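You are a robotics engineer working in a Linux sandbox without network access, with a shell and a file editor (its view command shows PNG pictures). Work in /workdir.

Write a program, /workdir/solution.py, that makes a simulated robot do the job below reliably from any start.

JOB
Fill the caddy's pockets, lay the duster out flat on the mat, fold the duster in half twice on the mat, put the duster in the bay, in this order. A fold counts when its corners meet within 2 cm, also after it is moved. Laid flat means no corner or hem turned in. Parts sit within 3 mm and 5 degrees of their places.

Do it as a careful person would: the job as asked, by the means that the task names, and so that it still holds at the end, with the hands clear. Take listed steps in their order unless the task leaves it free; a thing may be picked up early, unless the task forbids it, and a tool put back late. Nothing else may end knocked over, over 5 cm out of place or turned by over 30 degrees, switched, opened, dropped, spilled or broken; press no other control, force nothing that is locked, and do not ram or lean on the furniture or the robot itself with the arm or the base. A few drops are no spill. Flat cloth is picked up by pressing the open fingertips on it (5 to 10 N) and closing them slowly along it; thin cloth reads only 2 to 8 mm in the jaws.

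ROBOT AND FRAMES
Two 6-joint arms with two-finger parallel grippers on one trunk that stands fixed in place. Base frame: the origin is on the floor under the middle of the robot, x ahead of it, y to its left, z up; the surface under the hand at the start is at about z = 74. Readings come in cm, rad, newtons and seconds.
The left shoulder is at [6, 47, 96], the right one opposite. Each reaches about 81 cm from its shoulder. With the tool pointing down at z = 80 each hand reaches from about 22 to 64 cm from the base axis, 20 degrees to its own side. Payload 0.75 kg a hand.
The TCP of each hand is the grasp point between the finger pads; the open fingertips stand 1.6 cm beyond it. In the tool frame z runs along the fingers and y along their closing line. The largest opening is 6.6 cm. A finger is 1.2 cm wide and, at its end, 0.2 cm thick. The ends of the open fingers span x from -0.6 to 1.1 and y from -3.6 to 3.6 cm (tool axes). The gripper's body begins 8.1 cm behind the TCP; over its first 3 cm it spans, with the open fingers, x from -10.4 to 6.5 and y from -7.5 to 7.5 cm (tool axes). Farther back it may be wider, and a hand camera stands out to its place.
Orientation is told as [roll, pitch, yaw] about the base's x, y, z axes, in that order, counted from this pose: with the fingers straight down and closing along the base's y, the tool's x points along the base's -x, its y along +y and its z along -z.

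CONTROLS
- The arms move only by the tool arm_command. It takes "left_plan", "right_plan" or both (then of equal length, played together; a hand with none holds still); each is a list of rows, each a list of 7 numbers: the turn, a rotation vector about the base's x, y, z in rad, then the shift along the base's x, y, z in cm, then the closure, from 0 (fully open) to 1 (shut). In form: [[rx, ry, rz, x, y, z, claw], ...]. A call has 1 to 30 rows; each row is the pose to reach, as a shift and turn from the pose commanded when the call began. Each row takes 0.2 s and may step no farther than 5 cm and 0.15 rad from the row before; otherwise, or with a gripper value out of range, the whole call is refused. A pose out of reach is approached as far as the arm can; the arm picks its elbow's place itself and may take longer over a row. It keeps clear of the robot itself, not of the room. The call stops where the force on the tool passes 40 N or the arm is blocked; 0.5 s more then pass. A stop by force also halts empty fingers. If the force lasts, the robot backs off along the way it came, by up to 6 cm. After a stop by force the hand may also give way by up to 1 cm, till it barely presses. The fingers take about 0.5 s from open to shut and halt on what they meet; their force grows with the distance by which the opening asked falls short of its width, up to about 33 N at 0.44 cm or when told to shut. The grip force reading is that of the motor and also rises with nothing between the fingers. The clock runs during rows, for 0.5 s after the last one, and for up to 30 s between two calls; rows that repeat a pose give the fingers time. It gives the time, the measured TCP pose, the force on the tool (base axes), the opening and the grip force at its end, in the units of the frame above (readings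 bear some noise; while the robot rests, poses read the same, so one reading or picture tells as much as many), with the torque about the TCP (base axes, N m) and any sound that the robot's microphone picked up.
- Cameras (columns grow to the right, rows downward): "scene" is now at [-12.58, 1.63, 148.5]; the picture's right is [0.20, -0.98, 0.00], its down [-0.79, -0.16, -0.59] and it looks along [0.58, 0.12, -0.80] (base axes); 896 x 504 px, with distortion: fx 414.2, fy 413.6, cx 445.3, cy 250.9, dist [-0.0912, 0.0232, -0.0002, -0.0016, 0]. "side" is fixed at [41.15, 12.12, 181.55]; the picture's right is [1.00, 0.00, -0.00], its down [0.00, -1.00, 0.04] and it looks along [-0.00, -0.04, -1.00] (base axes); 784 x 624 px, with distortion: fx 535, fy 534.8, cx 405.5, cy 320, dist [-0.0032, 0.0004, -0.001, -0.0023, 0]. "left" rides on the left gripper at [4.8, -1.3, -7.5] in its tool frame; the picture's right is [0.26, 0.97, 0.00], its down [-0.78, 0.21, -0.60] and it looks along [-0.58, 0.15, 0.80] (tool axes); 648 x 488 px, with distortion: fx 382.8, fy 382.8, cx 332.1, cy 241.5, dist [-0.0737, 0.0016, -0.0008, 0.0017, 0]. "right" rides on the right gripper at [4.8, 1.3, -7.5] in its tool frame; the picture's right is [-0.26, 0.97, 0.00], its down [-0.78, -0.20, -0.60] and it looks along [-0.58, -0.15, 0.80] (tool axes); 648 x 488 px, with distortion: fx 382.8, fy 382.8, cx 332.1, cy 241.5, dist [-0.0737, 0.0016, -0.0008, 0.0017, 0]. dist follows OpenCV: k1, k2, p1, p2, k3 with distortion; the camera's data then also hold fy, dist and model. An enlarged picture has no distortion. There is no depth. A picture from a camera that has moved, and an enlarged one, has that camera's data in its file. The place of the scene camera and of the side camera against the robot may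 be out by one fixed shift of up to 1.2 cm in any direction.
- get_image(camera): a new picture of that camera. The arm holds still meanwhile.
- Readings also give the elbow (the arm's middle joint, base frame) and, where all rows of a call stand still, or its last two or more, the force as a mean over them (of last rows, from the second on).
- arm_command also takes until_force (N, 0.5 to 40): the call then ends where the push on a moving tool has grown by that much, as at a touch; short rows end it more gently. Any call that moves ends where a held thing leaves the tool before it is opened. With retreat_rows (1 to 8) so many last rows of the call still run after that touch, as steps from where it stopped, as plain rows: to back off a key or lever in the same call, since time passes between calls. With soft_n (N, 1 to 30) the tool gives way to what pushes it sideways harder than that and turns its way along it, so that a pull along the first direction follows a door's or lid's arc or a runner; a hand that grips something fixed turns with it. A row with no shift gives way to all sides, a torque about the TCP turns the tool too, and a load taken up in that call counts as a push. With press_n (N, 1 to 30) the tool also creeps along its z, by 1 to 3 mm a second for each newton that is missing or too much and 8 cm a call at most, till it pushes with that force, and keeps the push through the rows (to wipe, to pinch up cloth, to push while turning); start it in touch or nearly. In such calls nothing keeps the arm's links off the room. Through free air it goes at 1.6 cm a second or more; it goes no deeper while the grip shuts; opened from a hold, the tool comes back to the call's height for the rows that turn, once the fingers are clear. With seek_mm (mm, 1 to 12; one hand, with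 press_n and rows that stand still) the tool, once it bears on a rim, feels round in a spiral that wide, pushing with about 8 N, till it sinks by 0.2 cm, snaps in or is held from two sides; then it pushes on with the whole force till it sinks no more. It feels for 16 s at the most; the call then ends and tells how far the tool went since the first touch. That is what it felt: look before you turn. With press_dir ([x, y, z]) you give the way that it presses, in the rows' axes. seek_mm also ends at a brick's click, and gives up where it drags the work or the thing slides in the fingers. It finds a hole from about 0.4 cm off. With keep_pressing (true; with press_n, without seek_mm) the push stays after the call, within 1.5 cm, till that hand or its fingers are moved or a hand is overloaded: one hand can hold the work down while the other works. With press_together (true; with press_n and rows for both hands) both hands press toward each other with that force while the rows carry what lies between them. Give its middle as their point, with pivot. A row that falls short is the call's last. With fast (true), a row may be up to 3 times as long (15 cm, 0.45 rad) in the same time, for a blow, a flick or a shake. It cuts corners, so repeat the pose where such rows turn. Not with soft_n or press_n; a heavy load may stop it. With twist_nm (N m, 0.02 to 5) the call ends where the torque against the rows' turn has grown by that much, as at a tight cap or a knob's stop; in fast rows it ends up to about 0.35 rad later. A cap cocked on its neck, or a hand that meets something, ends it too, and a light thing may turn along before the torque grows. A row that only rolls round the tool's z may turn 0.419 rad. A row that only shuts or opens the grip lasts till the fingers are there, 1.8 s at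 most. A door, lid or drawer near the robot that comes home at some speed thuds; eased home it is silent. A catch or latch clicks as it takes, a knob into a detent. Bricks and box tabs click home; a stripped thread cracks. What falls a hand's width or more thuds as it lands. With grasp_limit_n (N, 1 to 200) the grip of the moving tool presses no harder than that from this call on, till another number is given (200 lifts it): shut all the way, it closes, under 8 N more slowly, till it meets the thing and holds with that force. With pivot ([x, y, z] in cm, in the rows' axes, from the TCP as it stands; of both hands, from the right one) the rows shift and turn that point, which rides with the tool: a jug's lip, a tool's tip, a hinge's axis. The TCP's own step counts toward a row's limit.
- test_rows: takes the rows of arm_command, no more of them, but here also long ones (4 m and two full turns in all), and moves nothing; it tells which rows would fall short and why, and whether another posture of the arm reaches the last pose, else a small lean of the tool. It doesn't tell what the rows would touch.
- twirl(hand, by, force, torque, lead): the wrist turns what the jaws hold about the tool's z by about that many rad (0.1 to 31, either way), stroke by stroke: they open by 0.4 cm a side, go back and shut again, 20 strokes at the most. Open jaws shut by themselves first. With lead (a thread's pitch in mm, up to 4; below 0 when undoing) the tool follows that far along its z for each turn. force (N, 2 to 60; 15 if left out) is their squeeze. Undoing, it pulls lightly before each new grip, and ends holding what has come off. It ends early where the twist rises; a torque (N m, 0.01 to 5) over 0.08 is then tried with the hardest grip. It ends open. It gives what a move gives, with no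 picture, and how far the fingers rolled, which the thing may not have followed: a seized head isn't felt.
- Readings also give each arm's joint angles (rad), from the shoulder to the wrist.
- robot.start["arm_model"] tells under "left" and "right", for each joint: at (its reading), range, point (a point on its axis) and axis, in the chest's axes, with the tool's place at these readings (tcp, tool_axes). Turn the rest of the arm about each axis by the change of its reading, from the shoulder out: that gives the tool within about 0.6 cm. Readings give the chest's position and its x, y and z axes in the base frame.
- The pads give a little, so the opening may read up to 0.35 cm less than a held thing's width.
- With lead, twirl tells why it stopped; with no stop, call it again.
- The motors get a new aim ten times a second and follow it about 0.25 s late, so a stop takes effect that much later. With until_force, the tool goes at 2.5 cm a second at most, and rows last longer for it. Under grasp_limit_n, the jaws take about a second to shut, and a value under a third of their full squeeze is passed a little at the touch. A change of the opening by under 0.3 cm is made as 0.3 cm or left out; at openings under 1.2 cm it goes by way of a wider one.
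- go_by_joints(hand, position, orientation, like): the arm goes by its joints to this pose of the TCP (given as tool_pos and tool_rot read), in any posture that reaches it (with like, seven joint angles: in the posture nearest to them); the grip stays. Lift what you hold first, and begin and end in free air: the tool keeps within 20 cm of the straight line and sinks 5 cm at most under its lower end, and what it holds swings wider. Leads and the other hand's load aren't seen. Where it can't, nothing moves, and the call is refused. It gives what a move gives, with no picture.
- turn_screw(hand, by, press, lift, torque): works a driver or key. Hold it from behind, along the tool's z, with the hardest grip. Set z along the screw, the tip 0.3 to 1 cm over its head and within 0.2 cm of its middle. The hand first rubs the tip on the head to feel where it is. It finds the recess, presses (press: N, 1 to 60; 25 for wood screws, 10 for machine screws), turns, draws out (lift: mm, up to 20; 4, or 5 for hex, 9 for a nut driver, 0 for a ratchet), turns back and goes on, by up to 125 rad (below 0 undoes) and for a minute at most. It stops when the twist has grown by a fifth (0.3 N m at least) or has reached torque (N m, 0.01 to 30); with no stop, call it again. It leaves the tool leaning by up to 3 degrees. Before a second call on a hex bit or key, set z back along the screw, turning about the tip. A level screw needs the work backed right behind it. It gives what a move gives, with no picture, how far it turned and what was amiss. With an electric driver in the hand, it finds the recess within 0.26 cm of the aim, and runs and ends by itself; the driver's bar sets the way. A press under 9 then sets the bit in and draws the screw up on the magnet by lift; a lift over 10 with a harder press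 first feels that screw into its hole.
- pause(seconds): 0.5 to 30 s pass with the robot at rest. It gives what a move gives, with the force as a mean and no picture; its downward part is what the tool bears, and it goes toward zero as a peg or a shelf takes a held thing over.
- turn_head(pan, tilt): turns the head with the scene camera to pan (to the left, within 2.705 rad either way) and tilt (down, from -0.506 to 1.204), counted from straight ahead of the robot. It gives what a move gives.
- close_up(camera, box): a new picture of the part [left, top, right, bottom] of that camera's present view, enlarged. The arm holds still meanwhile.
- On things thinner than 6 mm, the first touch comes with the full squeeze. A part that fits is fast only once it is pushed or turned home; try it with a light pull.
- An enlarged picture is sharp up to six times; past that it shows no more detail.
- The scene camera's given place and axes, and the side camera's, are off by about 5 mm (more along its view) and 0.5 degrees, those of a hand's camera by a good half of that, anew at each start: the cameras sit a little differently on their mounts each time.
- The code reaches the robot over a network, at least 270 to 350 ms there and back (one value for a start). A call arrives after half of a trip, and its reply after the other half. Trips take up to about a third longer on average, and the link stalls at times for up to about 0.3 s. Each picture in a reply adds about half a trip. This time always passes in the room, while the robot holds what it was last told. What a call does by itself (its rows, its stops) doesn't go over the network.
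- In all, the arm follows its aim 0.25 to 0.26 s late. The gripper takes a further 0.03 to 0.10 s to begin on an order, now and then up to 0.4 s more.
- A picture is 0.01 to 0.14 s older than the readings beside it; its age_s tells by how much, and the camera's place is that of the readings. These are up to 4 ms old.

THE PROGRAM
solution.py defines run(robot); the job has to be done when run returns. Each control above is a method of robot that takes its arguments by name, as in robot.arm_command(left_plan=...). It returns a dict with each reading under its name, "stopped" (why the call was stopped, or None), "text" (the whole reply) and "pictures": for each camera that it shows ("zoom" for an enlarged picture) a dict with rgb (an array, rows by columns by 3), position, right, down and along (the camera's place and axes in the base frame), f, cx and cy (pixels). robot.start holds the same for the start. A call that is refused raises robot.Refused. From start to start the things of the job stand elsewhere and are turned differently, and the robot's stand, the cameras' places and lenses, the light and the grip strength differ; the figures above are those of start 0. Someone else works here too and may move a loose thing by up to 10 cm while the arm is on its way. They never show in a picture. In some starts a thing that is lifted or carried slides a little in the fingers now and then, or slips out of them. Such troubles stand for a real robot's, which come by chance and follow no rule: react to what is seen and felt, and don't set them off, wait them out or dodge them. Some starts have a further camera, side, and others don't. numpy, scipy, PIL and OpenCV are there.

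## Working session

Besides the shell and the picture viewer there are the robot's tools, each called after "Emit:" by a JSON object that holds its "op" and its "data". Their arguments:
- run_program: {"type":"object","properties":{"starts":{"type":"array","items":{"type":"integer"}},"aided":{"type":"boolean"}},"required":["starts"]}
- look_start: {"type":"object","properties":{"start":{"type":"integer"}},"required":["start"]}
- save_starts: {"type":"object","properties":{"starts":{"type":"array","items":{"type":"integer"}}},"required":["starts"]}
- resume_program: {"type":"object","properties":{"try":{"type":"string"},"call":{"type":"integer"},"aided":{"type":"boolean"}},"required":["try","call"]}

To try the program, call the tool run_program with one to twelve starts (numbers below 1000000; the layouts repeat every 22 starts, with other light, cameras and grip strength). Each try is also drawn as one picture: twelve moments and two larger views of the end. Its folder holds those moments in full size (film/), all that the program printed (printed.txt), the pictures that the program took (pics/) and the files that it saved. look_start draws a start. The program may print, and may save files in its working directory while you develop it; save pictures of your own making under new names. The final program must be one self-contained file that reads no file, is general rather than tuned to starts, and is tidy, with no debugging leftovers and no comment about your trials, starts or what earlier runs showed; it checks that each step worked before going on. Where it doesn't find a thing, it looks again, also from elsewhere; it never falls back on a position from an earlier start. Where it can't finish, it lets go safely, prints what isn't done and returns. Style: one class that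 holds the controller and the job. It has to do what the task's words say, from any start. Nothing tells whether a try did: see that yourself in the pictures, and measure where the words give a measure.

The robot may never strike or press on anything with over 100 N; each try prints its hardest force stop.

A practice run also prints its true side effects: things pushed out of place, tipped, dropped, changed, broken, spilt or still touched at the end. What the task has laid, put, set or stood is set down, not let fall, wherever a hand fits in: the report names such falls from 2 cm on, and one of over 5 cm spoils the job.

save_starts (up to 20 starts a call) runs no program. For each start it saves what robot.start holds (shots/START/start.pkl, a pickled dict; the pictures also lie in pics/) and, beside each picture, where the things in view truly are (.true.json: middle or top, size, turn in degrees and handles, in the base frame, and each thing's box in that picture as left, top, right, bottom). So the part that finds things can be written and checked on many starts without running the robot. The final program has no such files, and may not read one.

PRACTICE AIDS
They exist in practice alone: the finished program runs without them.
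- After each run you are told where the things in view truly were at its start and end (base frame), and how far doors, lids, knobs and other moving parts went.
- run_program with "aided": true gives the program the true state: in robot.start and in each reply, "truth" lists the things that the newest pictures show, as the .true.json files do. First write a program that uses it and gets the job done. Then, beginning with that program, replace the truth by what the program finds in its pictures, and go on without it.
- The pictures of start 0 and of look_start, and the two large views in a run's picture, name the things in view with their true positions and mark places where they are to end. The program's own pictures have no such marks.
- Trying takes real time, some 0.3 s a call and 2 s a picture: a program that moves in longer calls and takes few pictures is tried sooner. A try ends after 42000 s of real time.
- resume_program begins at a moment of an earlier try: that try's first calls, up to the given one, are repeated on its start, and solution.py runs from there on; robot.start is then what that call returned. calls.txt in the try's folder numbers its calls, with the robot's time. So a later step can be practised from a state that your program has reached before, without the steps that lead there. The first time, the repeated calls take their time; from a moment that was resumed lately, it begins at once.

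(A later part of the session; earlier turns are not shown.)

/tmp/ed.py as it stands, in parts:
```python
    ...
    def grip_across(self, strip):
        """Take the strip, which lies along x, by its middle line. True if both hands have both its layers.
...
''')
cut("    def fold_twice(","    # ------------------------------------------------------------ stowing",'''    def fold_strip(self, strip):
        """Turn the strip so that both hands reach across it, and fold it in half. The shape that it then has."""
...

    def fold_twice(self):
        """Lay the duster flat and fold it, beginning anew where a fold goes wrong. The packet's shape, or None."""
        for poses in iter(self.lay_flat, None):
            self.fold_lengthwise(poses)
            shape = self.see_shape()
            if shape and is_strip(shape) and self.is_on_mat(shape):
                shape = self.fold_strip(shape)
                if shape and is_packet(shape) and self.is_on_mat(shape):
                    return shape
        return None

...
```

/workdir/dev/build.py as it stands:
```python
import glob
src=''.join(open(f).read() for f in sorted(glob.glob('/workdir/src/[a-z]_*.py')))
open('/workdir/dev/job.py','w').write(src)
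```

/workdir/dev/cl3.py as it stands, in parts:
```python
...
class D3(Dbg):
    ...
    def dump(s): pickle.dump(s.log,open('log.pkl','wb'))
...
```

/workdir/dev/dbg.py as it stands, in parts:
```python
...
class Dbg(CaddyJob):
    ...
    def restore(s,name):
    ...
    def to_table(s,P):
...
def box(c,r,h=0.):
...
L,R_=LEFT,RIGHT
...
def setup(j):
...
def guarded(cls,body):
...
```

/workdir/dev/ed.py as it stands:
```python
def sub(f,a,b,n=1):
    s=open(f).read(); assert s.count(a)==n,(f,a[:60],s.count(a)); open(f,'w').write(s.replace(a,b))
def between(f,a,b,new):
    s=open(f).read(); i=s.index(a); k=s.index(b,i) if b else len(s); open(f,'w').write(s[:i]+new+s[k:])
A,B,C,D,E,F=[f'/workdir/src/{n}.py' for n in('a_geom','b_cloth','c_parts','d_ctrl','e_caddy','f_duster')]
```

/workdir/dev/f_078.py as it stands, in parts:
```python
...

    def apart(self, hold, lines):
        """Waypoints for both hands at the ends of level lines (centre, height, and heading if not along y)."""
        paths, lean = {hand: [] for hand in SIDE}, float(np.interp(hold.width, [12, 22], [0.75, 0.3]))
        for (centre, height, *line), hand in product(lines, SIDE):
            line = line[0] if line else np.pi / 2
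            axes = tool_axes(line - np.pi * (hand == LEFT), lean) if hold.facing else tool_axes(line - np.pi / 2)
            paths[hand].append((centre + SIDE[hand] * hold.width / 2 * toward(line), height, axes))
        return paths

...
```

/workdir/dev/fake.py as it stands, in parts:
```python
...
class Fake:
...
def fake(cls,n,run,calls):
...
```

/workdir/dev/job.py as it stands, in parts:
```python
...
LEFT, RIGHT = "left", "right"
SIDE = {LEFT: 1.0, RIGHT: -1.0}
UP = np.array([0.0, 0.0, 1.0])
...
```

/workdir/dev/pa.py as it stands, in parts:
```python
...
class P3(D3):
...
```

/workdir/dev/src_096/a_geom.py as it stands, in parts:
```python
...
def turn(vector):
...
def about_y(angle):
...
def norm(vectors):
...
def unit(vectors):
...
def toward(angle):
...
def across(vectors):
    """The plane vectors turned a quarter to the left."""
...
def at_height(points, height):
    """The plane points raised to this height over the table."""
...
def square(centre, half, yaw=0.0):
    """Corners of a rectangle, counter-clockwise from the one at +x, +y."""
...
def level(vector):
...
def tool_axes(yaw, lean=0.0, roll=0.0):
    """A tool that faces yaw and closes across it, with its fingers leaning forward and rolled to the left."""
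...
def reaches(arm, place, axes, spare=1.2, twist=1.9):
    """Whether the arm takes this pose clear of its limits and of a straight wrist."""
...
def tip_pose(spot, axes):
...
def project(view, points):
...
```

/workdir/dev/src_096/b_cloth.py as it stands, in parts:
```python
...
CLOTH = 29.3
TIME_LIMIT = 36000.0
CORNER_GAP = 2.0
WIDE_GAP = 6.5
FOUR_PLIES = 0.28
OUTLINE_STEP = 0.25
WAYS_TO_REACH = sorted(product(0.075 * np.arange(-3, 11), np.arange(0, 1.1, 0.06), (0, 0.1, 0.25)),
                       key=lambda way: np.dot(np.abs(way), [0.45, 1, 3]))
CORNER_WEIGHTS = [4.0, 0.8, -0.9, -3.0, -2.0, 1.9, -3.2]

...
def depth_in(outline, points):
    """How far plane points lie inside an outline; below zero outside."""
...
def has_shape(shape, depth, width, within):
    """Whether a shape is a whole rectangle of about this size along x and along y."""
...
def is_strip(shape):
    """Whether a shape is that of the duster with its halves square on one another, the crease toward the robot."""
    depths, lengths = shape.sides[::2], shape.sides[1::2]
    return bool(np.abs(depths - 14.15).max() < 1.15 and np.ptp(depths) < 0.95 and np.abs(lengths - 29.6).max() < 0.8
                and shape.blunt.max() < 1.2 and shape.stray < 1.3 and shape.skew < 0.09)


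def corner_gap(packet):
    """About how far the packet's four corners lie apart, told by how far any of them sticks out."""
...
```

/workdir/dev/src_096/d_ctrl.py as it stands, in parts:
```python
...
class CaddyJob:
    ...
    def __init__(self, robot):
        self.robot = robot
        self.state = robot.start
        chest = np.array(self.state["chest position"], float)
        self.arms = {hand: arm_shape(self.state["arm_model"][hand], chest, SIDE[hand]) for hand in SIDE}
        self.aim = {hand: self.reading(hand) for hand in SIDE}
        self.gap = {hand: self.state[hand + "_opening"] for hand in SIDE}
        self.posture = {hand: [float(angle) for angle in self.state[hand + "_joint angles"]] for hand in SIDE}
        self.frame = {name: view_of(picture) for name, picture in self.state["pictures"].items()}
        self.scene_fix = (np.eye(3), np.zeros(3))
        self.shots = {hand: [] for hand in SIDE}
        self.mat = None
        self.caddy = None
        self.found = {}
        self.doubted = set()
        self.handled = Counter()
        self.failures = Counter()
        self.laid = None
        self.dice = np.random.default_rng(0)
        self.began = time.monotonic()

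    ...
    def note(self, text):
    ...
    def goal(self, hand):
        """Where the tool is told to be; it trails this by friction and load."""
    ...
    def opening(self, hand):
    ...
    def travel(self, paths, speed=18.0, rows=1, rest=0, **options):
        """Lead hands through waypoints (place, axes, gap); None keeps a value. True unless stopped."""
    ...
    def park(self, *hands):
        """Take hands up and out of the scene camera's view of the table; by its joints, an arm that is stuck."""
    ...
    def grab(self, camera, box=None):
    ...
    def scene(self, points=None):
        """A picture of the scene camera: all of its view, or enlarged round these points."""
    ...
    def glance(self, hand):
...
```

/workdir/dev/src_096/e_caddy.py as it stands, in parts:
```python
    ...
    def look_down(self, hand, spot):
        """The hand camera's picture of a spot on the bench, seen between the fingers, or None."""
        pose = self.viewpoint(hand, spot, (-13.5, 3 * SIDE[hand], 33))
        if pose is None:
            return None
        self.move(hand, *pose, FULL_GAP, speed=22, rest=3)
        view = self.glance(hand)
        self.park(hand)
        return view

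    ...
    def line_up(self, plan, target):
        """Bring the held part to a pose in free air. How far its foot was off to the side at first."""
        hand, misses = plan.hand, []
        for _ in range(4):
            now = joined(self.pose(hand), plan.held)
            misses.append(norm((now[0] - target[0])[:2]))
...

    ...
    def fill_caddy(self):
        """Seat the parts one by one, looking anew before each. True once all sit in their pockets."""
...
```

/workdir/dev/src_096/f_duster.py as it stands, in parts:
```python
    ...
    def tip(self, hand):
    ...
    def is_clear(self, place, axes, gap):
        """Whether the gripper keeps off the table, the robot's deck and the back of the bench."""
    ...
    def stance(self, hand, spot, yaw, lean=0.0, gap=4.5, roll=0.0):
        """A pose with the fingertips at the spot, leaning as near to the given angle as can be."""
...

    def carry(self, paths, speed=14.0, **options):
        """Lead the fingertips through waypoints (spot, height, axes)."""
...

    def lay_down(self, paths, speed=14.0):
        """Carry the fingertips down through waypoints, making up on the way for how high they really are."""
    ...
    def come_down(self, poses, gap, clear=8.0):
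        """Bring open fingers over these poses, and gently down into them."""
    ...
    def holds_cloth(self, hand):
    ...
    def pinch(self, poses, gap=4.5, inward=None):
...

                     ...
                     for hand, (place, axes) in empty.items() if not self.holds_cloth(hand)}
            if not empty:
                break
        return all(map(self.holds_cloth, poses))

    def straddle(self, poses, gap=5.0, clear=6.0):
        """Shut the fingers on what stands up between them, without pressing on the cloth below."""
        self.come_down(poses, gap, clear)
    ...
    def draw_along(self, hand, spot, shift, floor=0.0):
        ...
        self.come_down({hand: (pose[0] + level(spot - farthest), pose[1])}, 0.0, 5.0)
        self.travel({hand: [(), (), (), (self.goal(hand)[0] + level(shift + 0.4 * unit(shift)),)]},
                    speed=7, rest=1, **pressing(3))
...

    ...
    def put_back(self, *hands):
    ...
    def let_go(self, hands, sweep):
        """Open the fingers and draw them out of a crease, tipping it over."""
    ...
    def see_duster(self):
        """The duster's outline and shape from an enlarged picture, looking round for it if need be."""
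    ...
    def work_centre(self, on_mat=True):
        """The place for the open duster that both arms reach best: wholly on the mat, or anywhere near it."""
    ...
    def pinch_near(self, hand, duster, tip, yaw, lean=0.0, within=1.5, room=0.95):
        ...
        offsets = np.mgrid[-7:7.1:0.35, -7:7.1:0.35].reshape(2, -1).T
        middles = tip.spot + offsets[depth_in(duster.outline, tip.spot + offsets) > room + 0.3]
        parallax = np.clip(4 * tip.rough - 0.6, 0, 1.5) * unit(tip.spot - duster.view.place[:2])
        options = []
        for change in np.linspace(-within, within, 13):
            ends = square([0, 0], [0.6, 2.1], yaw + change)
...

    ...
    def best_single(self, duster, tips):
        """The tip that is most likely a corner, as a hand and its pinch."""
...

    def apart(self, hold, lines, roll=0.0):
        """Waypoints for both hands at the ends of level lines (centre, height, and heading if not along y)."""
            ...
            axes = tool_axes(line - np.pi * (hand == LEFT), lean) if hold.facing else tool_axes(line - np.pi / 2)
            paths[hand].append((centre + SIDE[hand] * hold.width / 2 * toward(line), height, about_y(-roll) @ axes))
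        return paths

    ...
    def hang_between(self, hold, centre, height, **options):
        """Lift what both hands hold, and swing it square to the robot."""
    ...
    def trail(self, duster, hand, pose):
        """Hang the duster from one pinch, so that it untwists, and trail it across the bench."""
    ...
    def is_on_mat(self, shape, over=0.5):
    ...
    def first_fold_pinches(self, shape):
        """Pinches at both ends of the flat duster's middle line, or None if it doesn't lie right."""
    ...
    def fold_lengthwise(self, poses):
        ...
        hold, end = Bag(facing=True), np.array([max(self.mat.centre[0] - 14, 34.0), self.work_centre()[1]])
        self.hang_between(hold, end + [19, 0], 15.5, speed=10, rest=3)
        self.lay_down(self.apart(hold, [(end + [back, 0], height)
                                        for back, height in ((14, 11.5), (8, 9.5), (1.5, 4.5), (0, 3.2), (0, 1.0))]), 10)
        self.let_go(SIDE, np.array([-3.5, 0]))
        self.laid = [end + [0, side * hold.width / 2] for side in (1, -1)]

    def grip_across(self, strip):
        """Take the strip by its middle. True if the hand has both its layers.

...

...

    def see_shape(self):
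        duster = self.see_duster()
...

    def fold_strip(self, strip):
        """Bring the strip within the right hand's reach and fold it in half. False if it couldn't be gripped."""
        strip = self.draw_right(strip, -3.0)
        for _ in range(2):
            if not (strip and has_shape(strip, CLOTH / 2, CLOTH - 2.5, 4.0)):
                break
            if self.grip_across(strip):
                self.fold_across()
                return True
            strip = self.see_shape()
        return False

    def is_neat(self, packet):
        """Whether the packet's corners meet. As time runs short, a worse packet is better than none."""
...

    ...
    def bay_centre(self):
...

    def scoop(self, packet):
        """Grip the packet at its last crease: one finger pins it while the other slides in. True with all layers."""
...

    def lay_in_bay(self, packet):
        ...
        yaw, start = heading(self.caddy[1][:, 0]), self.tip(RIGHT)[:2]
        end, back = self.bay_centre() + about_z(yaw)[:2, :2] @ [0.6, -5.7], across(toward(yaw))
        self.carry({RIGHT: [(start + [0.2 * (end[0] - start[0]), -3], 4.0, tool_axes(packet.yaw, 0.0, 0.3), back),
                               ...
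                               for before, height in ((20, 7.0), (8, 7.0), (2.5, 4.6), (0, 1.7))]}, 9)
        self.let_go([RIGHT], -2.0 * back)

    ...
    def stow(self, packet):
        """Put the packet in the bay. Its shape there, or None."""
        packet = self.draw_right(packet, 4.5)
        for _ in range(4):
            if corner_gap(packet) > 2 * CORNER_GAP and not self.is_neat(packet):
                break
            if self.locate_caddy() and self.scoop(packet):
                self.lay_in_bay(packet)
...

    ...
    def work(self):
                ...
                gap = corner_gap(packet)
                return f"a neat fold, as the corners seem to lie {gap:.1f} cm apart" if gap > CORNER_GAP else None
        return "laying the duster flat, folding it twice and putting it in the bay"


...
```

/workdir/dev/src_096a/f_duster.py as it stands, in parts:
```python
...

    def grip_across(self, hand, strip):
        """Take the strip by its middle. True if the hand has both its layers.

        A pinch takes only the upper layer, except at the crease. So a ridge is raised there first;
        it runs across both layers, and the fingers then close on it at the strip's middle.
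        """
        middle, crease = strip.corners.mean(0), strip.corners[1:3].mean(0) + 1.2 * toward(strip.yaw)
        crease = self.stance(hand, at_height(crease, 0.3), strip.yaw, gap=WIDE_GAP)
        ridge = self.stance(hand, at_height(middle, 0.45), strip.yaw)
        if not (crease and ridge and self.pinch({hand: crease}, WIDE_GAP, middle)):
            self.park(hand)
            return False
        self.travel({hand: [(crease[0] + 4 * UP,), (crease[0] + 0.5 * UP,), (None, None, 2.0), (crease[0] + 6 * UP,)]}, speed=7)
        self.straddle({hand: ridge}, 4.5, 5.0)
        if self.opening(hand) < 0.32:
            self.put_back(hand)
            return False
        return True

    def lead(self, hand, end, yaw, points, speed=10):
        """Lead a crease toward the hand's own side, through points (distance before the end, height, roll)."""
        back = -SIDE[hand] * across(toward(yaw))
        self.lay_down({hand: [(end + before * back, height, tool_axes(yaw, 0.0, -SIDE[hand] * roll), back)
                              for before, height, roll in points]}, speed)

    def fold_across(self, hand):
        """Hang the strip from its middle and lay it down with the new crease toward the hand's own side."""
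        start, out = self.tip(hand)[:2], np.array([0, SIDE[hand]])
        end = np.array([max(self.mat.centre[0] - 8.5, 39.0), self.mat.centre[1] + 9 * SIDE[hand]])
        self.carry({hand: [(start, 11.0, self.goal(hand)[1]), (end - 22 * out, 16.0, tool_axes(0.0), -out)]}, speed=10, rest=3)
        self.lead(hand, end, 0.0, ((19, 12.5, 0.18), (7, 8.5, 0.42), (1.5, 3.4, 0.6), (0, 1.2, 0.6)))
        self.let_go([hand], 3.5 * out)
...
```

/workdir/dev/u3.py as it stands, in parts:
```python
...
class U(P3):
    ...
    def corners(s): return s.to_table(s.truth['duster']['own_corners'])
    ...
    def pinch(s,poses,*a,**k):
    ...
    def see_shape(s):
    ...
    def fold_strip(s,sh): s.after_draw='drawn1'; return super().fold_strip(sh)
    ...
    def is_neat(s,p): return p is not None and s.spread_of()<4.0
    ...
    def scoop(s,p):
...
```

```bash
cd /workdir; cat > dev/e1.py <<'E'
import sys; sys.path.insert(0,'/workdir/dev')
from ed import *
sub(D,"        self.laid = None\n","        self.laid = None\n        self.missed = []\n")
sub(F,'''            if not empty:
                break
        return all(map(self.holds_cloth, poses))
''','''            if not empty:
                break
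        failed = [place[:2] for hand, (place, _) in poses.items() if not self.holds_cloth(hand)]
        self.missed = self.missed[-4:] + failed if failed else []
        return not failed
''')
sub(F,'''        middles = tip.spot + offsets[depth_in(duster.outline, tip.spot + offsets) > room + 0.3]
''','''        middles = tip.spot + offsets[depth_in(duster.outline, tip.spot + offsets) > room + 0.3]
        for spot in self.missed:
            middles = middles[norm(middles - spot) > 3]
''')
sub(F,"[(), (), (), (self.goal(hand)[0] + level(shift + 0.4 * unit(shift)),)]","[()] * 6 + [(self.goal(hand)[0] + level(shift + 0.4 * unit(shift)),)]")
sub(F,'''    def carry(self, paths''','''    def tipped(self, hand, spot, height, axes, tipping):
        """A waypoint with as much of this further turn of the tool as the arm allows."""
        for part in np.linspace(1, 0, 21):
            pose = tip_pose(at_height(spot, height), turn(part * np.array(tipping)) @ axes)
            if reaches(self.arms[hand], *pose) and self.is_clear(*pose, 0.0):
                return spot, height, pose[1]
        return spot, height, turn(tipping) @ axes

    def carry(self, paths''')
sub(F,"def apart(self, hold, lines, roll=0.0):","def apart(self, hold, lines):")
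sub(F,"height, about_y(-roll) @ axes))","height, axes))")
between(F,"        self.hang_between(hold, end + [19, 0]","        self.let_go(SIDE, np.array([-3.5, 0]))",'''        self.hang_between(hold, end + [21, 0], 19.0, speed=10, rest=3)
        paths = self.apart(hold, [(end + [before, 0], height) for before, height, _ in FIRST_LAY])
        paths = {hand: [self.tipped(hand, *point, [0, -tilt, 0]) for point, (*_, tilt) in zip(path, FIRST_LAY)]
                 for hand, path in paths.items()}
        self.carry({hand: path[:1] for hand, path in paths.items()}, speed=10, rest=3)
        self.lay_down({hand: path[1:] for hand, path in paths.items()}, 10)
''')
between(F,"    def grip_across(self, strip):","    def see_shape(self):",'''    def grip_across(self, hand, strip):
        """Take the strip by its middle. True if the hand has both its layers, and no more.

        A pinch takes only the upper layer, except at the crease. So a ridge is raised there first;
        it runs across both layers, and the fingers then close on it at the strip's middle.
        """
        middle, crease = strip.corners.mean(0), strip.corners[1:3].mean(0) + 1.2 * toward(strip.yaw)
        crease = self.stance(hand, at_height(crease + [0, LOWER_EXTRA], 0.3), strip.yaw, gap=WIDE_GAP)
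        ridge = self.stance(hand, at_height(middle + [0, LOWER_EXTRA], 0.45), strip.yaw)
        if not (crease and ridge and self.pinch({hand: crease}, WIDE_GAP, middle)):
            self.park(hand)
            return False
        low = crease[0]
        self.travel({hand: [(low + 4 * UP,), (low + 0.5 * UP,), (None, None, 2.0), (low + 6 * UP,)]}, speed=7)
        self.straddle({hand: ridge}, 4.5, 5.0)
        if not FOUR_PLIES <= self.opening(hand) < 2 * FOUR_PLIES:
            self.put_back(hand)
            return False
        return True

    def fold_across(self, hand):
        """Hang the strip from its middle and lay it down with the new crease toward the caddy."""
        end = np.maximum(self.mat.centre + [-9.5, 1.0 if hand == LEFT else -12.0], [38, 6 if hand == LEFT else -18])
        path = [(*self.tipped(hand, end + [0, before], height, tool_axes(0.0), [roll, 0, 0]), (0, -SIDE[hand]))
                for before, height, roll in SECOND_LAY]
        self.carry({hand: [(self.tip(hand), 11.0, self.goal(hand)[1]), path[0]]}, speed=10, rest=3)
        self.lay_down({hand: path[1:]}, 10)
        self.let_go([hand], np.array([0, -3.5]))
        self.laid = [end + [side * CLOTH / 4, 0] for side in (1, -1)]

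''')
between(F,"    def fold_strip(self, strip):","    def is_neat(self, packet):",'''    def fold_strip(self, strip):
        """Fold the strip in half with the nearer hand. False if it couldn't be gripped."""
        for _ in range(2):
            if not (strip and has_shape(strip, CLOTH / 2, CLOTH - 2.5, 4.0)):
                break
            hand = LEFT if strip.centre[1] > 1.5 else RIGHT
            if self.grip_across(hand, strip):
                self.fold_across(hand)
                return True
            strip = self.see_shape()
        return False

''')
between(F,"    def scoop(self, packet):","        if pose is None:\n            return False\n        self.come_down({RIGHT: pose}, gap",'''    def scoop(self, packet, gap):
        """Grip the packet at its last crease: one finger pins it while the other slides in. True with all layers."""
        inward = across(toward(packet.yaw))
        spot = at_height(packet.corners[2:].mean(0) + (gap / 2 - 1.3) * inward, 0.4)
        pose = self.stance(RIGHT, spot, packet.yaw, gap=gap, roll=0.05)
''')
sub(F,"[0.6, -5.7]","[0.6, -4.6]"); sub(F,"self.let_go([RIGHT], -2.0 * back)","self.let_go([RIGHT], -2.4 * back)")
sub(F,"        for _ in range(4):\n            if corner_gap(packet) > 2","        for gap in (5.0, 5.6, 6.2, 5.6):\n            if corner_gap(packet) > 2")
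sub(F,"self.scoop(packet):","self.scoop(packet, gap):")
sub(B,"FOUR_PLIES = 0.28\n","""FOUR_PLIES = 0.28
LOWER_EXTRA = 0.3
FIRST_LAY = ((25, 15.5, 0.5), (22, 12.5, 0.7), (14, 11, 0.85), (8.5, 9, 0.85), (3, 5.5, 0.85), (1.5, 3.5, 0.7), (1, 1, 0.3))
SECOND_LAY = ((24, 16, 0.6), (21, 12, 0.8), (12, 9, 1.1), (3.2, 5.5, 1.25), (1.5, 3.2, 1.1), (0.6, 1.3, 0.85))
""")
sub(B,"np.abs(depths - 14.15).max() < 1.15 and np.ptp(depths) < 0.95","np.abs(depths - 14.45).max() < 1.05 and np.ptp(depths) < 1.2")
sub(B,"CORNER_GAP = 2.0","CORNER_GAP = 3.0")
E
python3 dev/e1.py && python3 dev/build.py && python3 -c "import sys; sys.path.insert(0,'dev'); import job" ; sed -n 1,56p src/e_caddy.py; for s in 0 1 3 5 6 7 8 9 10 13 14 16; do echo $s $(grep -E "PARTS|FOLD1" runs/096_start$s/log.txt | cut -d']' -f1 | tr '\n' ' ') $(grep PASS runs/096_start$s/log.txt | awk '{print $3}' | tr '\n' ' '); done
```

```text
    # ------------------------------------------------------------ finding the parts

    def pocket_pose(self, part):
        return placed(self.caddy, [*part.pocket, FLOOR]), self.caddy[1]

    def is_seated(self, part):
        if part.name not in self.found:
            return False
        away, angle = mismatch(part, self.found[part.name], self.pocket_pose(part))
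        return away < 0.45 and angle < 0.09

    def caddy_views(self):
        """Pictures of the bench beside the mat: from the scene camera, and then from the hand's."""
        for half in ([25, 26], [32, 50]):
            yield self.scene(np.vstack([at_height(square(self.mat.centre + [-1, -36], half), z) for z in (0, 9)]))
        yield from filter(None, (self.look_down(RIGHT, self.mat.centre + [0, y]) for y in (-38, -54)))

    def locate_caddy(self):
        """Find the caddy. The picture that shows it, or None."""
        for view in self.caddy_views():
            fit = fit_caddy(view, self.caddy, 0.6) if self.caddy else None
            if fit is None or fit.quality < 0.4:
                fit = find_caddy(view, self.mat)
            if fit.quality > 0.3:
                self.caddy = fit.pose
                return view
        return None

    def recognise(self, view, hints):
        """Look in a picture for the missing parts: in their pockets, at their hints, standing, or fallen."""
        for part in (part for part in PARTS if part.name not in self.found):
            best = fit_part(view, part, self.pocket_pose(part), 0.5, sunk=RIM)
            if part.name in hints:
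                best = preferring(best, fit_part(view, part, hints[part.name], 0.8))
            expected = best
            for fallen in (False, True):
                if best.quality < 0.5:
                    best = preferring(best, find_part(view, part, self.mat, fallen))
            if best.quality < 0.4:
                best = preferring(best, fit_part(view, part, best.pose, 1.0, LOOSE))
            if best.quality > (0.3 if best is expected else 0.42):
                self.found[part.name] = best.pose
            elif best.quality > 0.25:
                hints.setdefault(part.name, best.pose)

    def viewpoint(self, hand, spot, sight=(-9, 0, 29)):
        """A pose from which the hand's camera has a free view of a spot on the bench, or None."""
        arm = self.arms[hand]
        for lean in sorted(np.arange(-0.6, 0.8, 0.1), key=abs):
            axes = tool_axes(heading(spot[:2] - arm.shoulder[:2]), lean)
            place = at_height(spot, 2.0) - axes @ (HAND_CAMERA + sight)
            if place[2] > TABLE + 14 and reaches(arm, place, axes) and self.is_clear(place, axes, FULL_GAP):
                return place, axes
        return None

0 [143|p42|t313|r737 trail rough rough rough hem turn hem turn trail
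1 [136|p37|t297|r732 [236|p45|t525|r2017 trail rough rough turn hem
3 [134|p35|t288|r673 trail rough rough rough rough rough rough hem tug turn hem draw
5 [145|p38|t307|r717 [234|p46|t496|r1721 trail rough rough hem draw rough
6 [128|p36|t270|r643 [231|p45|t515|r2212 trail rough rough rough tug hem rough
7 [150|p38|t308|r724 trail rough rough rough trail rough rough rough rough rough turn
8 [129|p36|t263|r619 [290|p48|t642|r2861 trail rough rough rough turn hem tug draw draw draw hem
9 [134|p36|t255|r621 [200|p42|t409|r1357 trail rough rough tug draw trail rough
10 [129|p36|t267|r646 trail rough rough rough hem hem turn rough rough hem
13 [136|p36|t262|r622 [241|p42|t507|r2035 trail rough rough turn hem rough turn hem
14 [121|p33|t258|r608 trail rough turn hem hem bend turn hem hem bend turn rough hem
16 [156|p43|t308|r742 [227|p48|t480|r1710 trail rough rough draw rough rough rough rough
```

```bash
cd /workdir; cat > dev/h1.py <<'E'
from pa import *
import traceback,calendar
STOP=calendar.timegm(time.gmtime()[:3]+(19,2,0))
class Over(BaseException): pass
seen_strip=job.is_strip; job.is_strip=lambda sh: sh.ok
class H(P3):
    plan={}; far=None; pending=None; after_draw=None; on_mat=0
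    def time_spent(s): return 0.
    def call(s,c,**k):
        if time.time()>STOP: raise Over
        r=super().call(c,**k)
        if c=='go_by_joints' or 'out of reach' in r['text']: s.note('   REACH',c,[l for l in r['text'].split('\n') if 'reach' in l])
        return r
    def corners(s): return s.to_table(s.truth['duster']['own_corners'])
    def spread_of(s): C=s.corners(); return norm(C[:,None]-C[None]).max()
    def look(s,tag,c,r=13): s.tag='probe '+tag; s.scene(np.vstack([box(c,r,0.),box(c,r-3,5.)])); s.tag=None
    def mark(s,tag): s.log[-1]['err']=(tag,s.far,s.near); s.log[-1]['order']=s.order; s.dump()
    def err1(s,tag):
        C=s.corners(); E=[C[b]-C[a] for a,b in zip(s.far,s.near)]; s.log[-1]['err']=(tag,s.far,s.near); s.dump(); f=lambda v:'[%5.1f %5.1f %4.1f]'%tuple(v)
        s.note('ER1 %-8s'%tag,*map(f,E),'top %.1f'%(s.truth['duster']['top_z']-74)); return max(norm(e[:2]) for e in E)
    def rel(s,tag,pic=None):
        if pic is not None: s.look(tag,pic)
        C=s.corners(); o=C[s.order[0]]; s.mark(tag); f=lambda v:'[%5.1f %5.1f %4.1f]'%tuple(v)
        s.note('ER4 %-8s'%tag,'max %.1f'%s.spread_of(),'top %.1f'%(s.truth['duster']['top_z']-74),*[f(C[k]-o) for k in s.order[1:]],'| z %.1f'%(o[2]-74),*[h[0]+' tip '+f(o-s.tip(h))+' r%.2f o%.2f'%(np.arcsin(s.pose(h)[1][1,2]),s.opening(h)) for h in SIDE if s.tip(h)[2]<92])
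        return s.spread_of()
    def pinch(s,poses,*a,**k):
        ok=super().pinch(poses,*a,**k)
        if not ok: s.note('MISSED')
        return ok
    def open_further(s,d,passes): k=super().open_further(d,passes); s.note('PASS',k); return k
    def draw_onto_mat(s,sh): ok=super().draw_onto_mat(sh); s.note('PASS','draw' if ok else 'nodraw'); return ok
    def lay_flat(s): s.after_draw=s.pending=None; return super().lay_flat()
    def fold_lengthwise(s,poses):
        s.note('FOLD1'); C=s.corners(); o=np.argsort(-C[:,0]); s.far=sorted(o[:2],key=lambda k:-C[k,1]); s.near=sorted(o[2:],key=lambda k:-C[k,1]); s.order=[s.far[1],s.near[1],s.near[0],s.far[0]]
        super().fold_lengthwise(poses); s.pending='fold1'
    def zoom(s,h,c,tag,r=4.5):
        s.tag='wide '+tag; w=s.glance(h); s.mark(tag)
        px=project(w,np.vstack([box(c,r,0.),box(c,r,3.)])); size=np.array(w.rgb.shape[1::-1]); lo=np.clip(px.min(0),0,size-40); hi=np.clip(px.max(0),lo+39,size)
        s.tag='zoom '+tag; s.grab(h,[int(v) for v in np.r_[lo,hi]]); s.log[-1]['c']=c; s.mark(tag); s.tag=None
    def views(s,p):
        c=p.corners[0]; s.look('top',c-2,6.5); s.mark('top')
        for az,low in((60,0),(60,1),(100,1)):
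            for a in np.radians([az,az+10,az+20]):
                ax=tool_axes(a+np.pi,.7 if low else .55)
                pose=tip_pose(at_height(c+12*toward(a),1.4),ax) if low else (at_height(c,.5)-ax@(HAND_CAMERA+[-6.75,0,21.75]),ax)
                if reaches(s.arms[L],*pose) and s.is_clear(*pose,FULL_GAP):
                    s.travel({L:([(np.r_[pose[0][:2],TABLE+13],pose[1],FULL_GAP)] if s.tip(L)[2]>TABLE+16 else [])+[pose]},speed=22,rest=2)
                    s.zoom(L,c,'%s %d'%('low' if low else 'high',np.degrees(a))); break
        s.park(L)
    def see_shape(s):
        sh=super().see_shape(); tag,s.pending=s.pending,None
        if tag=='fold1':
            e=s.err1(tag); s.note('  strip %.1f'%e,sh and (seen_strip(sh),s.is_on_mat(sh)))
            if sh: sh.ok=(e<2.4 or seen_strip(sh)) and has_shape(sh,CLOTH/2,CLOTH,2.6)
        elif tag=='nogrip': s.err1(tag)
        elif tag: s.rel(tag); s.note('  packet est %.1f'%corner_gap(sh),sh and s.is_on_mat(sh,1.5))
        elif sh: sh.ok=False
        if tag=='fold2':
            s.on_mat=s.spread_of()
            if corner_gap(sh)<9: s.views(sh)
        return sh
    def draw_along(s,*a,**k): ok=super().draw_along(*a,**k); s.pending=s.after_draw; return ok
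    def is_neat(s,p): return p is not None and corner_gap(p)<9 and s.spread_of()<3.3
    def grip_across(s,h,sh):
        s.note('FOLD2',h,sh.centre,'%.0f'%np.degrees(sh.yaw)); ok=super().grip_across(h,sh); s.note('  GRIP',ok,s.opening(h)); s.pending='nogrip'
        if ok: s.look('held',sh.centre,17); s.err1('held')
        return ok
    def fold_across(s,h): s.folding=h; super().fold_across(h); s.folding=None; s.pending='fold2'
    def lay_down(s,paths,*a):
        h=getattr(s,'folding',None)
        if h: s.tag='probe hang'; s.scene(np.vstack([box(s.tip(h),11,2.),box(s.tip(h),11,17.)])); s.tag=None; s.rel('hang')
        super().lay_down(paths,*a)
        if h: s.rel('laid',s.tip(h)[:2]+[0,7])
    def stow(s,p):
        s.after_draw='drawn2'; q=super().stow(p); s.rel('end',s.bay_centre()); s.note('RESULT',q is not None,'mat %.1f bay %.1f'%(s.on_mat,s.spread_of())); return q
    def scoop(s,p,gap):
        ok=super().scoop(p,gap); s.note('SCOOP',gap,ok); s.rel('scoop',p.centre); s.pending='noscoop'; return ok
    def lay_in_bay(s,p): super().lay_in_bay(p); s.after_draw=None
    def see_in_bay(s):
        s.tag='bay'; d=super().see_in_bay(); s.tag=None; s.rel('bay'); s.pending=None
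        if d:
            s.note('  bay est %.1f'%corner_gap(d),d.sides,d.blunt,d.centre-s.bay_centre(),'%.0f'%np.degrees(d.yaw),'over %.1f'%(np.abs((d.outline-s.bay_centre())@s.caddy[1][:2,:2])-BAY_HALF).max())
            c=d.corners[0]
            for az,lean in product(np.radians([70,90,110,130]),(.4,.2,0.)):
                ax=tool_axes(az+np.pi,lean); pose=(at_height(c,.5)-ax@(HAND_CAMERA+[-8,0,26]),ax)
                if reaches(s.arms[R_],*pose) and s.is_clear(*pose,FULL_GAP):
                    s.travel({R_:[(pose[0]+5*UP,pose[1],FULL_GAP),pose]},speed=22,rest=2); s.zoom(R_,c,'bay %d'%np.degrees(az)); s.park(R_); break
        return d
    def cycle(s):
        for bad in range(4):
            try:
                for p in iter(s.fold_twice,None): s.stow(p)
                break
            except Exception:
                traceback.print_exc(file=s.out); s.out.flush(); s.folding=None; s.travel({h:[(None,None,4.)] for h in SIDE}); s.park(*SIDE)
def main(j):
    try:
        setup(j); ok=j.fill_caddy(); j.note('PARTS',ok)
        if ok: j.cycle()
    except Over: j.note('END')
E
cat > dev/t52.py <<'E'
import sys; sys.path.insert(0,'/workdir/dev')
from fake import *
from h1 import *
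Fake.Refused=ValueError
for n,run,a,b in((5,'096_start5',269,321),(9,'096_start9',243,280)):
    j,r,E=fake(H,n,run,[a]); j.truth=E[a]['truth']; j.locate_caddy=lambda:True
    rb,out=j.robot,j.out; j.restore(f'/workdir/runs/{run}/s{a}.pkl'); j.robot=rb; j.out=out; j.save=lambda *a:None; j.n=0; j.log=[]; j.pending=None; j.missed=[]; j.after_draw=None
    sh=j.see_shape(); flat=Bag(**vars(sh)); flat.corners=square(j.work_centre(),CLOTH/2); flat.yaw=0.; flat.centre=j.work_centre()
    j.fold_lengthwise(j.first_fold_pinches(flat)); sh=j.see_shape(); r.pics=[E[b]]; j.fold_strip(sh); p=j.see_shape()
    j.scoop(p,5.); j.lay_in_bay(p); j.look_down=lambda *a:j.scene(); job.find_duster,fd=(lambda v,*a:Bag(shape=Bag(**{**vars(p),'corners':p.corners-p.centre+j.bay_centre()}))),job.find_duster; j.see_in_bay(); job.find_duster=fd
    print(open('log.txt').read()); print([e['tag'] for e in j.log])
E
python3 dev/t52.py 2>&1 | cut -c1-200
```

```text
Traceback (most recent call last):
  File "/workdir/dev/t52.py", line 10, in <module>
    j.scoop(p,5.); j.lay_in_bay(p); j.look_down=lambda *a:j.scene(); job.find_duster,fd=(lambda v,*a:Bag(shape=Bag(**{**vars(p),'corners':p.corners-p.centre+j.bay_centre()}))),job.find_duster; j.see_i
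                                                                                                                                                                                                 ~~~~~~~
  File "/workdir/dev/h1.py", line 82, in see_in_bay
    s.note('  bay est %.1f'%corner_gap(d),d.sides,d.blunt,d.centre-s.bay_centre(),'%.0f'%np.degrees(d.yaw),'over %.1f'%(np.abs((d.outline-s.bay_centre())@s.caddy[1][:2,:2])-BAY_HALF).max())
                            ~~~~~~~~~~^^^
  File "/workdir/dev/job.py", line 582, in corner_gap
    reach = points.max(0)
ValueError: zero-size array to reduction operation maximum which has no identity
```

```bash
cd /workdir; sed -i "s/'corners':p.corners-p.centre+j.bay_centre()}/'corners':p.corners-p.centre+j.bay_centre(),'outline':p.outline-p.centre+j.bay_centre()}/" dev/t52.py; python3 dev/t52.py 2>&1 | cut -c1-220
```

```text
[1|p1|t3|r0] LOOK 0.52 at [-9.02 -2.26] [15.14 29.74 14.98 29.65] -3 [0.39 0.77 0.46 0.19] 0.64 0.01 true 0.51 top 1.2 [0.6, 28.9, 0.9, 28.8, 29.5, 28.2]
[1|p1|t3|r0] FOLD1
[4|p1|t11|r0]   at l e=[ 0. -0.  0.] lean=16 F=0.5 r e=[-0. -0.  0.] lean=16 F=-0.3
[6|p1|t15|r0]   up l [48.07 24.27 77.1 ] o=0.4 g=30 r [48.07 -0.63 77.1 ] o=0.4 g=30
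[17|p2|t38|r0] LOOK 0.52 at [-9.02 -2.26] [15.14 29.74 14.98 29.65] -3 [0.39 0.77 0.46 0.19] 0.64 0.01 true 0.51 top 1.2 [0.6, 28.9, 0.9, 28.8, 29.5, 28.2]
[17|p2|t38|r0] ER1 fold1    [ -1.3 -28.9  0.6] [ -1.4 -28.8  0.3] top 1.2
[17|p2|t38|r0]   strip 28.9 (True, True)
[17|p2|t38|r0] FOLD2 left [41.4  11.91] -3
[20|p2|t45|r0]   at l e=[ 0. -0.  0.] lean=-1 F=0.5
[22|p2|t50|r0]   up l [35.04 12.51 77.1 ] o=0.4 g=30
[26|p2|t57|r0]   at l e=[ 0. -0.  0.] lean=-1 F=0.5
[28|p2|t61|r0]   up l [41.36 12.2  77.25] o=0.4 g=30
[28|p2|t61|r0]   GRIP True 0.4
[29|p3|t61|r0] ER1 held     [ -1.7  -4.1  0.8] [ -0.8  -6.2 -0.5] top 2.9
[31|p4|t67|r0] ER4 hang     max 6.8 top 2.9 [ -0.8  -6.2 -0.5] [ -0.4  -3.8  0.3] [  1.3   0.3 -0.5] | z 0.6 l tip [  3.7 -23.8 -14.7] r0.60 o0.40
[37|p5|t74|r1] ER4 laid     max 6.8 top 2.9 [ -0.8  -6.2 -0.5] [ -0.4  -3.8  0.3] [  1.3   0.3 -0.5] | z 0.6 l tip [  3.7  -0.4 -0.7] r0.72 o0.40
[40|p6|t81|r1] LOOK 0.26 at [-10.24  -6.71] [15.44 15.18 15.04 14.59] 7 [1.63 0.16 0.76 0.09] 1.20 0.14 true 0.26 top 2.9 [2.6, 4.5, 1.4, 6.3, 6.8, 3.8]
[40|p6|t81|r1] ER4 fold2    max 6.8 top 2.9 [ -0.8  -6.2 -0.5] [ -0.4  -3.8  0.3] [  1.3   0.3 -0.5] | z 0.6
[40|p6|t81|r1]   packet est 5.5 True
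[54|p13|t103|r1]   at r e=[-0. -0.  0.] lean=-1 F=-0.3
[56|p13|t108|r1]   up r [39.67  3.07 77.19] o=0.4 g=30
[56|p13|t108|r1] SCOOP 5.0 True
[57|p14|t108|r1] ER4 scoop    max 6.8 top 2.9 [ -0.8  -6.2 -0.5] [ -0.4  -3.8  0.3] [  1.3   0.3 -0.5] | z 0.6 r tip [  5.0  12.3 -2.6] r0.05 o0.40
[65|p15|t124|r1] ER4 bay      max 6.8 top 2.9 [ -0.8  -6.2 -0.5] [ -0.4  -3.8  0.3] [  1.3   0.3 -0.5] | z 0.6
[65|p15|t124|r1]   bay est 5.5 [15.44 15.18 15.04 14.59] [1.63 0.16 0.76 0.09] [-16.04  39.75] 7 over -0.6

['duster', 'duster', 'probe held', 'probe hang', 'probe laid', 'duster', 'probe top', 'wide high 59', 'zoom high 59', 'wide low 59', 'zoom low 59', 'wide low 100', 'zoom low 100', 'probe scoop', 'bay']
[1|p1|t4|r0] LOOK 0.52 at [0.39 1.73] [15.34 29.67 14.78 29.76] 1 [0.34 0.48 0.59 0.6 ] 0.61 0.02 true 0.51 top 1.6 [29.2, 0.6, 29.7, 0.3, 29.6, 29.3]
[1|p1|t4|r0] FOLD1
[4|p1|t11|r0]   at l e=[-0.  0.  0.] lean=16 F=-1.1 r e=[0. 0. 0.] lean=16 F=0.3
[6|p1|t16|r0]   up l [42.03  8.8  77.1 ] o=0.4 g=30 r [ 42.03 -16.1   77.1 ] o=0.4 g=30
[17|p2|t40|r0] LOOK 0.52 at [0.39 1.73] [15.34 29.67 14.78 29.76] 1 [0.34 0.48 0.59 0.6 ] 0.61 0.02 true 0.51 top 1.6 [29.2, 0.6, 29.7, 0.3, 29.6, 29.3]
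[17|p2|t40|r0] ER1 fold1    [ -0.3   0.1 -0.1] [ -0.4  -0.4 -0.2] top 1.6
[17|p2|t40|r0]   strip 0.6 (True, True)
[17|p2|t40|r0] FOLD2 right [40.06 -4.28] 1
[20|p2|t47|r0]   at r e=[ 0. -0. -0.] lean=-1 F=0.3
[22|p2|t52|r0]   up r [33.72 -4.02 77.1 ] o=0.4 g=30
[26|p2|t59|r0]   at r e=[ 0. -0. -0.] lean=-1 F=0.3
[28|p2|t63|r0]   up r [40.05 -3.96 77.25] o=0.4 g=30
[28|p2|t63|r0]   GRIP True 0.4
[29|p3|t63|r0] ER1 held     [ -1.1   0.7 -0.3] [  0.3   0.6  0.2] top 3.6
[31|p4|t67|r0] ER4 hang     max 2.0 top 3.6 [  0.3   0.6  0.2] [ -1.2   1.6  0.2] [ -0.1   0.9  0.5] | z 0.1 r tip [  5.4 -13.0 -15.2] r0.60 o0.40
[37|p5|t75|r0] ER4 laid     max 2.0 top 3.6 [  0.3   0.6  0.2] [ -1.2   1.6  0.2] [ -0.1   0.9  0.5] | z 0.1 r tip [  5.5  10.4 -1.2] r0.85 o0.40
[40|p6|t81|r1] LOOK 0.26 at [-1.73 -8.37] [15.83 14.7  14.15 16.09] 13 [1.11 1.1  1.36 0.78] 1.01 0.21 true 0.25 top 3.6 [1.0, 0.7, 1.8, 1.3, 0.6, 2.0]
[40|p6|t81|r1] ER4 fold2    max 2.0 top 3.6 [  0.3   0.6  0.2] [ -1.2   1.6  0.2] [ -0.1   0.9  0.5] | z 0.1
[40|p6|t81|r1]   packet est 3.4 True
[54|p13|t102|r1]   at r e=[ 0. -0. -0.] lean=-1 F=0.3
[56|p13|t107|r1]   up r [ 39.32 -18.11  77.2 ] o=0.4 g=30
[56|p13|t107|r1] SCOOP 5.0 True
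[57|p14|t107|r1] ER4 scoop    max 2.0 top 3.6 [  0.3   0.6  0.2] [ -1.2   1.6  0.2] [ -0.1   0.9  0.5] | z 0.1 r tip [  4.2  11.1 -3.1] r0.04 o0.40
[65|p15|t122|r1] ER4 bay      max 2.0 top 3.6 [  0.3   0.6  0.2] [ -1.2   1.6  0.2] [ -0.1   0.9  0.5] | z 0.1
[65|p15|t122|r1]   bay est 3.4 [15.83 14.7  14.15 16.09] [1.11 1.1  1.36 0.78] [-7.59 38.16] 13 over -0.6

['duster', 'duster', 'probe held', 'probe hang', 'probe laid', 'duster', 'probe top', 'wide high 59', 'zoom high 59', 'wide low 59', 'zoom low 59', 'wide low 100', 'zoom low 100', 'probe scoop', 'bay', 'wide bay 70', 'zo
```

```bash
cd /workdir; cat > dev/e2.py <<'E'
import sys; sys.path.insert(0,'/workdir/dev')
from ed import *
between(F,"    def fold_twice(self):","    # ------------------------------------------------------------ stowing",'''    def shake_out(self):
        """Begin to open a packet that isn't neat, by the corner of its top layer."""
        duster = self.see_duster()
        single = duster and self.best_single(duster, [Bag(spot=duster.shape.corners[0], rough=0.0, odds=1.0)])
        if single:
            self.trail(duster, *single)

    def fold_twice(self):
        """Lay the duster flat and fold it, beginning anew where a fold goes wrong. The packet's shape, or None."""
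        for poses in iter(self.lay_flat, None):
            self.fold_lengthwise(poses)
            strip = self.see_shape()
            if strip and is_strip(strip) and self.is_on_mat(strip) and self.fold_strip(strip):
                packet = self.see_shape()
                if packet and self.is_on_mat(packet, 1.5):
                    packet = self.draw_right(packet, 4.5)
                    if self.is_neat(packet):
                        return packet
                self.shake_out()
        return None

''')
sub(F,"        packet = self.draw_right(packet, 4.5)\n        for gap in","        for gap in")
sub(F,'''if gap > CORNER_GAP else None
''','''if gap > CORNER_GAP else None
            self.shake_out()
''')
H='/workdir/dev/h1.py'
sub(H,"""        if tag=='fold2':
            s.on_mat=s.spread_of()
            if corner_gap(sh)<9: s.views(sh)
        return sh
""","""        return sh
    def draw_right(s,sh,y):
        s.after_draw='drawn2'; sh=super().draw_right(sh,y); s.on_mat=s.spread_of()
        if corner_gap(sh)<9: s.views(sh)
        return sh
    def shake_out(s): s.after_draw=s.pending=None; super().shake_out(); s.note('PASS shake')
""")
sub(H,"for p in iter(s.fold_twice,None): s.stow(p)","for p in iter(s.fold_twice,None): s.stow(p); s.shake_out()")
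sub(H,"s.after_draw='drawn2'; q=super().stow(p)","q=super().stow(p)")
sub('/workdir/dev/t52.py',"p=j.see_shape()\n","p=j.see_shape(); j.draw_right(p,4.5); j.shake_out()\n")
E
python3 dev/e2.py && python3 dev/build.py && python3 dev/t52.py 2>&1 | cut -c1-160 | grep -v "  at \|  up " | tail -42; cp -r src dev/src_098
cat > solution.py <<'E'
import sys; sys.path.insert(0,'/workdir/dev')
from h1 import *
run=guarded(H,main)
E
ls cache
```

```text
[40|p6|t81|r1] ER4 fold2    max 6.8 top 2.9 [ -0.8  -6.2 -0.5] [ -0.4  -3.8  0.3] [  1.3   0.3 -0.5] | z 0.6
[40|p6|t81|r1]   packet est 5.5 True
[46|p7|t96|r1] LOOK 0.26 at [-10.24  -6.71] [15.44 15.18 15.04 14.59] 7 [1.63 0.16 0.76 0.09] 1.20 0.14 true 0.26 top 2.9 [2.6, 4.5, 1.4, 6.3, 6.8, 3.8]
[46|p7|t96|r1] ER4 drawn2   max 6.8 top 2.9 [ -0.8  -6.2 -0.5] [ -0.4  -3.8  0.3] [  1.3   0.3 -0.5] | z 0.6
[46|p7|t96|r1]   packet est 5.5 True
[52|p8|t112|r1] LOOK 0.26 at [-10.24  -6.71] [15.44 15.18 15.04 14.59] 7 [1.63 0.16 0.76 0.09] 1.20 0.14 true 0.26 top 2.9 [2.6, 4.5, 1.4, 6.3, 6.8, 3.8]
[52|p8|t112|r1] ER4 drawn2   max 6.8 top 2.9 [ -0.8  -6.2 -0.5] [ -0.4  -3.8  0.3] [  1.3   0.3 -0.5] | z 0.6
[52|p8|t112|r1]   packet est 5.5 True
[58|p9|t127|r1] LOOK 0.26 at [-10.24  -6.71] [15.44 15.18 15.04 14.59] 7 [1.63 0.16 0.76 0.09] 1.20 0.14 true 0.26 top 2.9 [2.6, 4.5, 1.4, 6.3, 6.8, 3.8]
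[58|p9|t127|r1] ER4 drawn2   max 6.8 top 2.9 [ -0.8  -6.2 -0.5] [ -0.4  -3.8  0.3] [  1.3   0.3 -0.5] | z 0.6
[58|p9|t127|r1]   packet est 5.5 True
[70|p17|t142|r1] LOOK 0.26 at [-10.24  -6.71] [15.44 15.18 15.04 14.59] 7 [1.63 0.16 0.76 0.09] 1.20 0.14 true 0.26 top 2.9 [2.6, 4.5, 1.4, 6.3, 6.8, 3.8]
[79|p17|t165|r1]   down l [38.92 22.18 75.5 ] o=0.4
[82|p17|t171|r1] PASS shake
[87|p17|t184|r1] SCOOP 5.0 True
[88|p18|t184|r1] ER4 scoop    max 6.8 top 2.9 [ -0.8  -6.2 -0.5] [ -0.4  -3.8  0.3] [  1.3   0.3 -0.5] | z 0.6 r tip [  4.9  12.2 -3.2] r0.06 o0.40
[96|p19|t200|r1] ER4 bay      max 6.8 top 2.9 [ -0.8  -6.2 -0.5] [ -0.4  -3.8  0.3] [  1.3   0.3 -0.5] | z 0.6
[96|p19|t200|r1]   bay est 5.5 [15.44 15.18 15.04 14.59] [1.63 0.16 0.76 0.09] [-16.04  39.75] 7 over -0.6

['duster', 'duster', 'probe held', 'probe hang', 'probe laid', 'duster', 'duster', 'duster', 'duster', 'probe top', 'wide high 59', 'zoom high 59', 'wide low 59
[1|p1|t4|r0] LOOK 0.52 at [0.39 1.73] [15.34 29.67 14.78 29.76] 1 [0.34 0.48 0.59 0.6 ] 0.61 0.02 true 0.51 top 1.6 [29.2, 0.6, 29.7, 0.3, 29.6, 29.3]
[1|p1|t4|r0] FOLD1
[17|p2|t40|r0] LOOK 0.52 at [0.39 1.73] [15.34 29.67 14.78 29.76] 1 [0.34 0.48 0.59 0.6 ] 0.61 0.02 true 0.51 top 1.6 [29.2, 0.6, 29.7, 0.3, 29.6, 29.3]
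[17|p2|t40|r0] ER1 fold1    [ -0.3   0.1 -0.1] [ -0.4  -0.4 -0.2] top 1.6
[17|p2|t40|r0]   strip 0.6 (True, True)
[17|p2|t40|r0] FOLD2 right [40.06 -4.28] 1
[28|p2|t63|r0]   GRIP True 0.4
[29|p3|t63|r0] ER1 held     [ -1.1   0.7 -0.3] [  0.3   0.6  0.2] top 3.6
[31|p4|t67|r0] ER4 hang     max 2.0 top 3.6 [  0.3   0.6  0.2] [ -1.2   1.6  0.2] [ -0.1   0.9  0.5] | z 0.1 r tip [  5.4 -13.0 -15.2] r0.60 o0.40
[37|p5|t75|r0] ER4 laid     max 2.0 top 3.6 [  0.3   0.6  0.2] [ -1.2   1.6  0.2] [ -0.1   0.9  0.5] | z 0.1 r tip [  5.5  10.4 -1.2] r0.85 o0.40
[40|p6|t81|r1] LOOK 0.26 at [-1.73 -8.37] [15.83 14.7  14.15 16.09] 13 [1.11 1.1  1.36 0.78] 1.01 0.21 true 0.25 top 3.6 [1.0, 0.7, 1.8, 1.3, 0.6, 2.0]
[40|p6|t81|r1] ER4 fold2    max 2.0 top 3.6 [  0.3   0.6  0.2] [ -1.2   1.6  0.2] [ -0.1   0.9  0.5] | z 0.1
[40|p6|t81|r1]   packet est 3.4 True
[52|p14|t96|r1] LOOK 0.26 at [-1.73 -8.37] [15.83 14.7  14.15 16.09] 13 [1.11 1.1  1.36 0.78] 1.01 0.21 true 0.25 top 3.6 [1.0, 0.7, 1.8, 1.3, 0.6, 2.0]
[61|p14|t119|r1]   down l [37.51 22.   75.5 ] o=0.4
[64|p14|t126|r1] PASS shake
[69|p14|t137|r1] SCOOP 5.0 True
[70|p15|t137|r1] ER4 scoop    max 2.0 top 3.6 [  0.3   0.6  0.2] [ -1.2   1.6  0.2] [ -0.1   0.9  0.5] | z 0.1 r tip [  4.2  11.1 -3.1] r0.04 o0.40
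[78|p16|t152|r1] ER4 bay      max 2.0 top 3.6 [  0.3   0.6  0.2] [ -1.2   1.6  0.2] [ -0.1   0.9  0.5] | z 0.1
[78|p16|t152|r1]   bay est 3.4 [15.83 14.7  14.15 16.09] [1.11 1.1  1.36 0.78] [-7.59 38.16] 13 over -0.6

['duster', 'duster', 'probe held', 'probe hang', 'probe laid', 'duster', 'probe top', 'wide high 59', 'zoom high 59', 'wide low 59', 'zoom low 59', 'wide low 10
0.pkl
1.pkl
10.pkl
11.pkl
12.pkl
13.pkl
14.pkl
15.pkl
16.pkl
19.pkl
3.pkl
5.pkl
6.pkl
7.pkl
8.pkl
9.pkl
```

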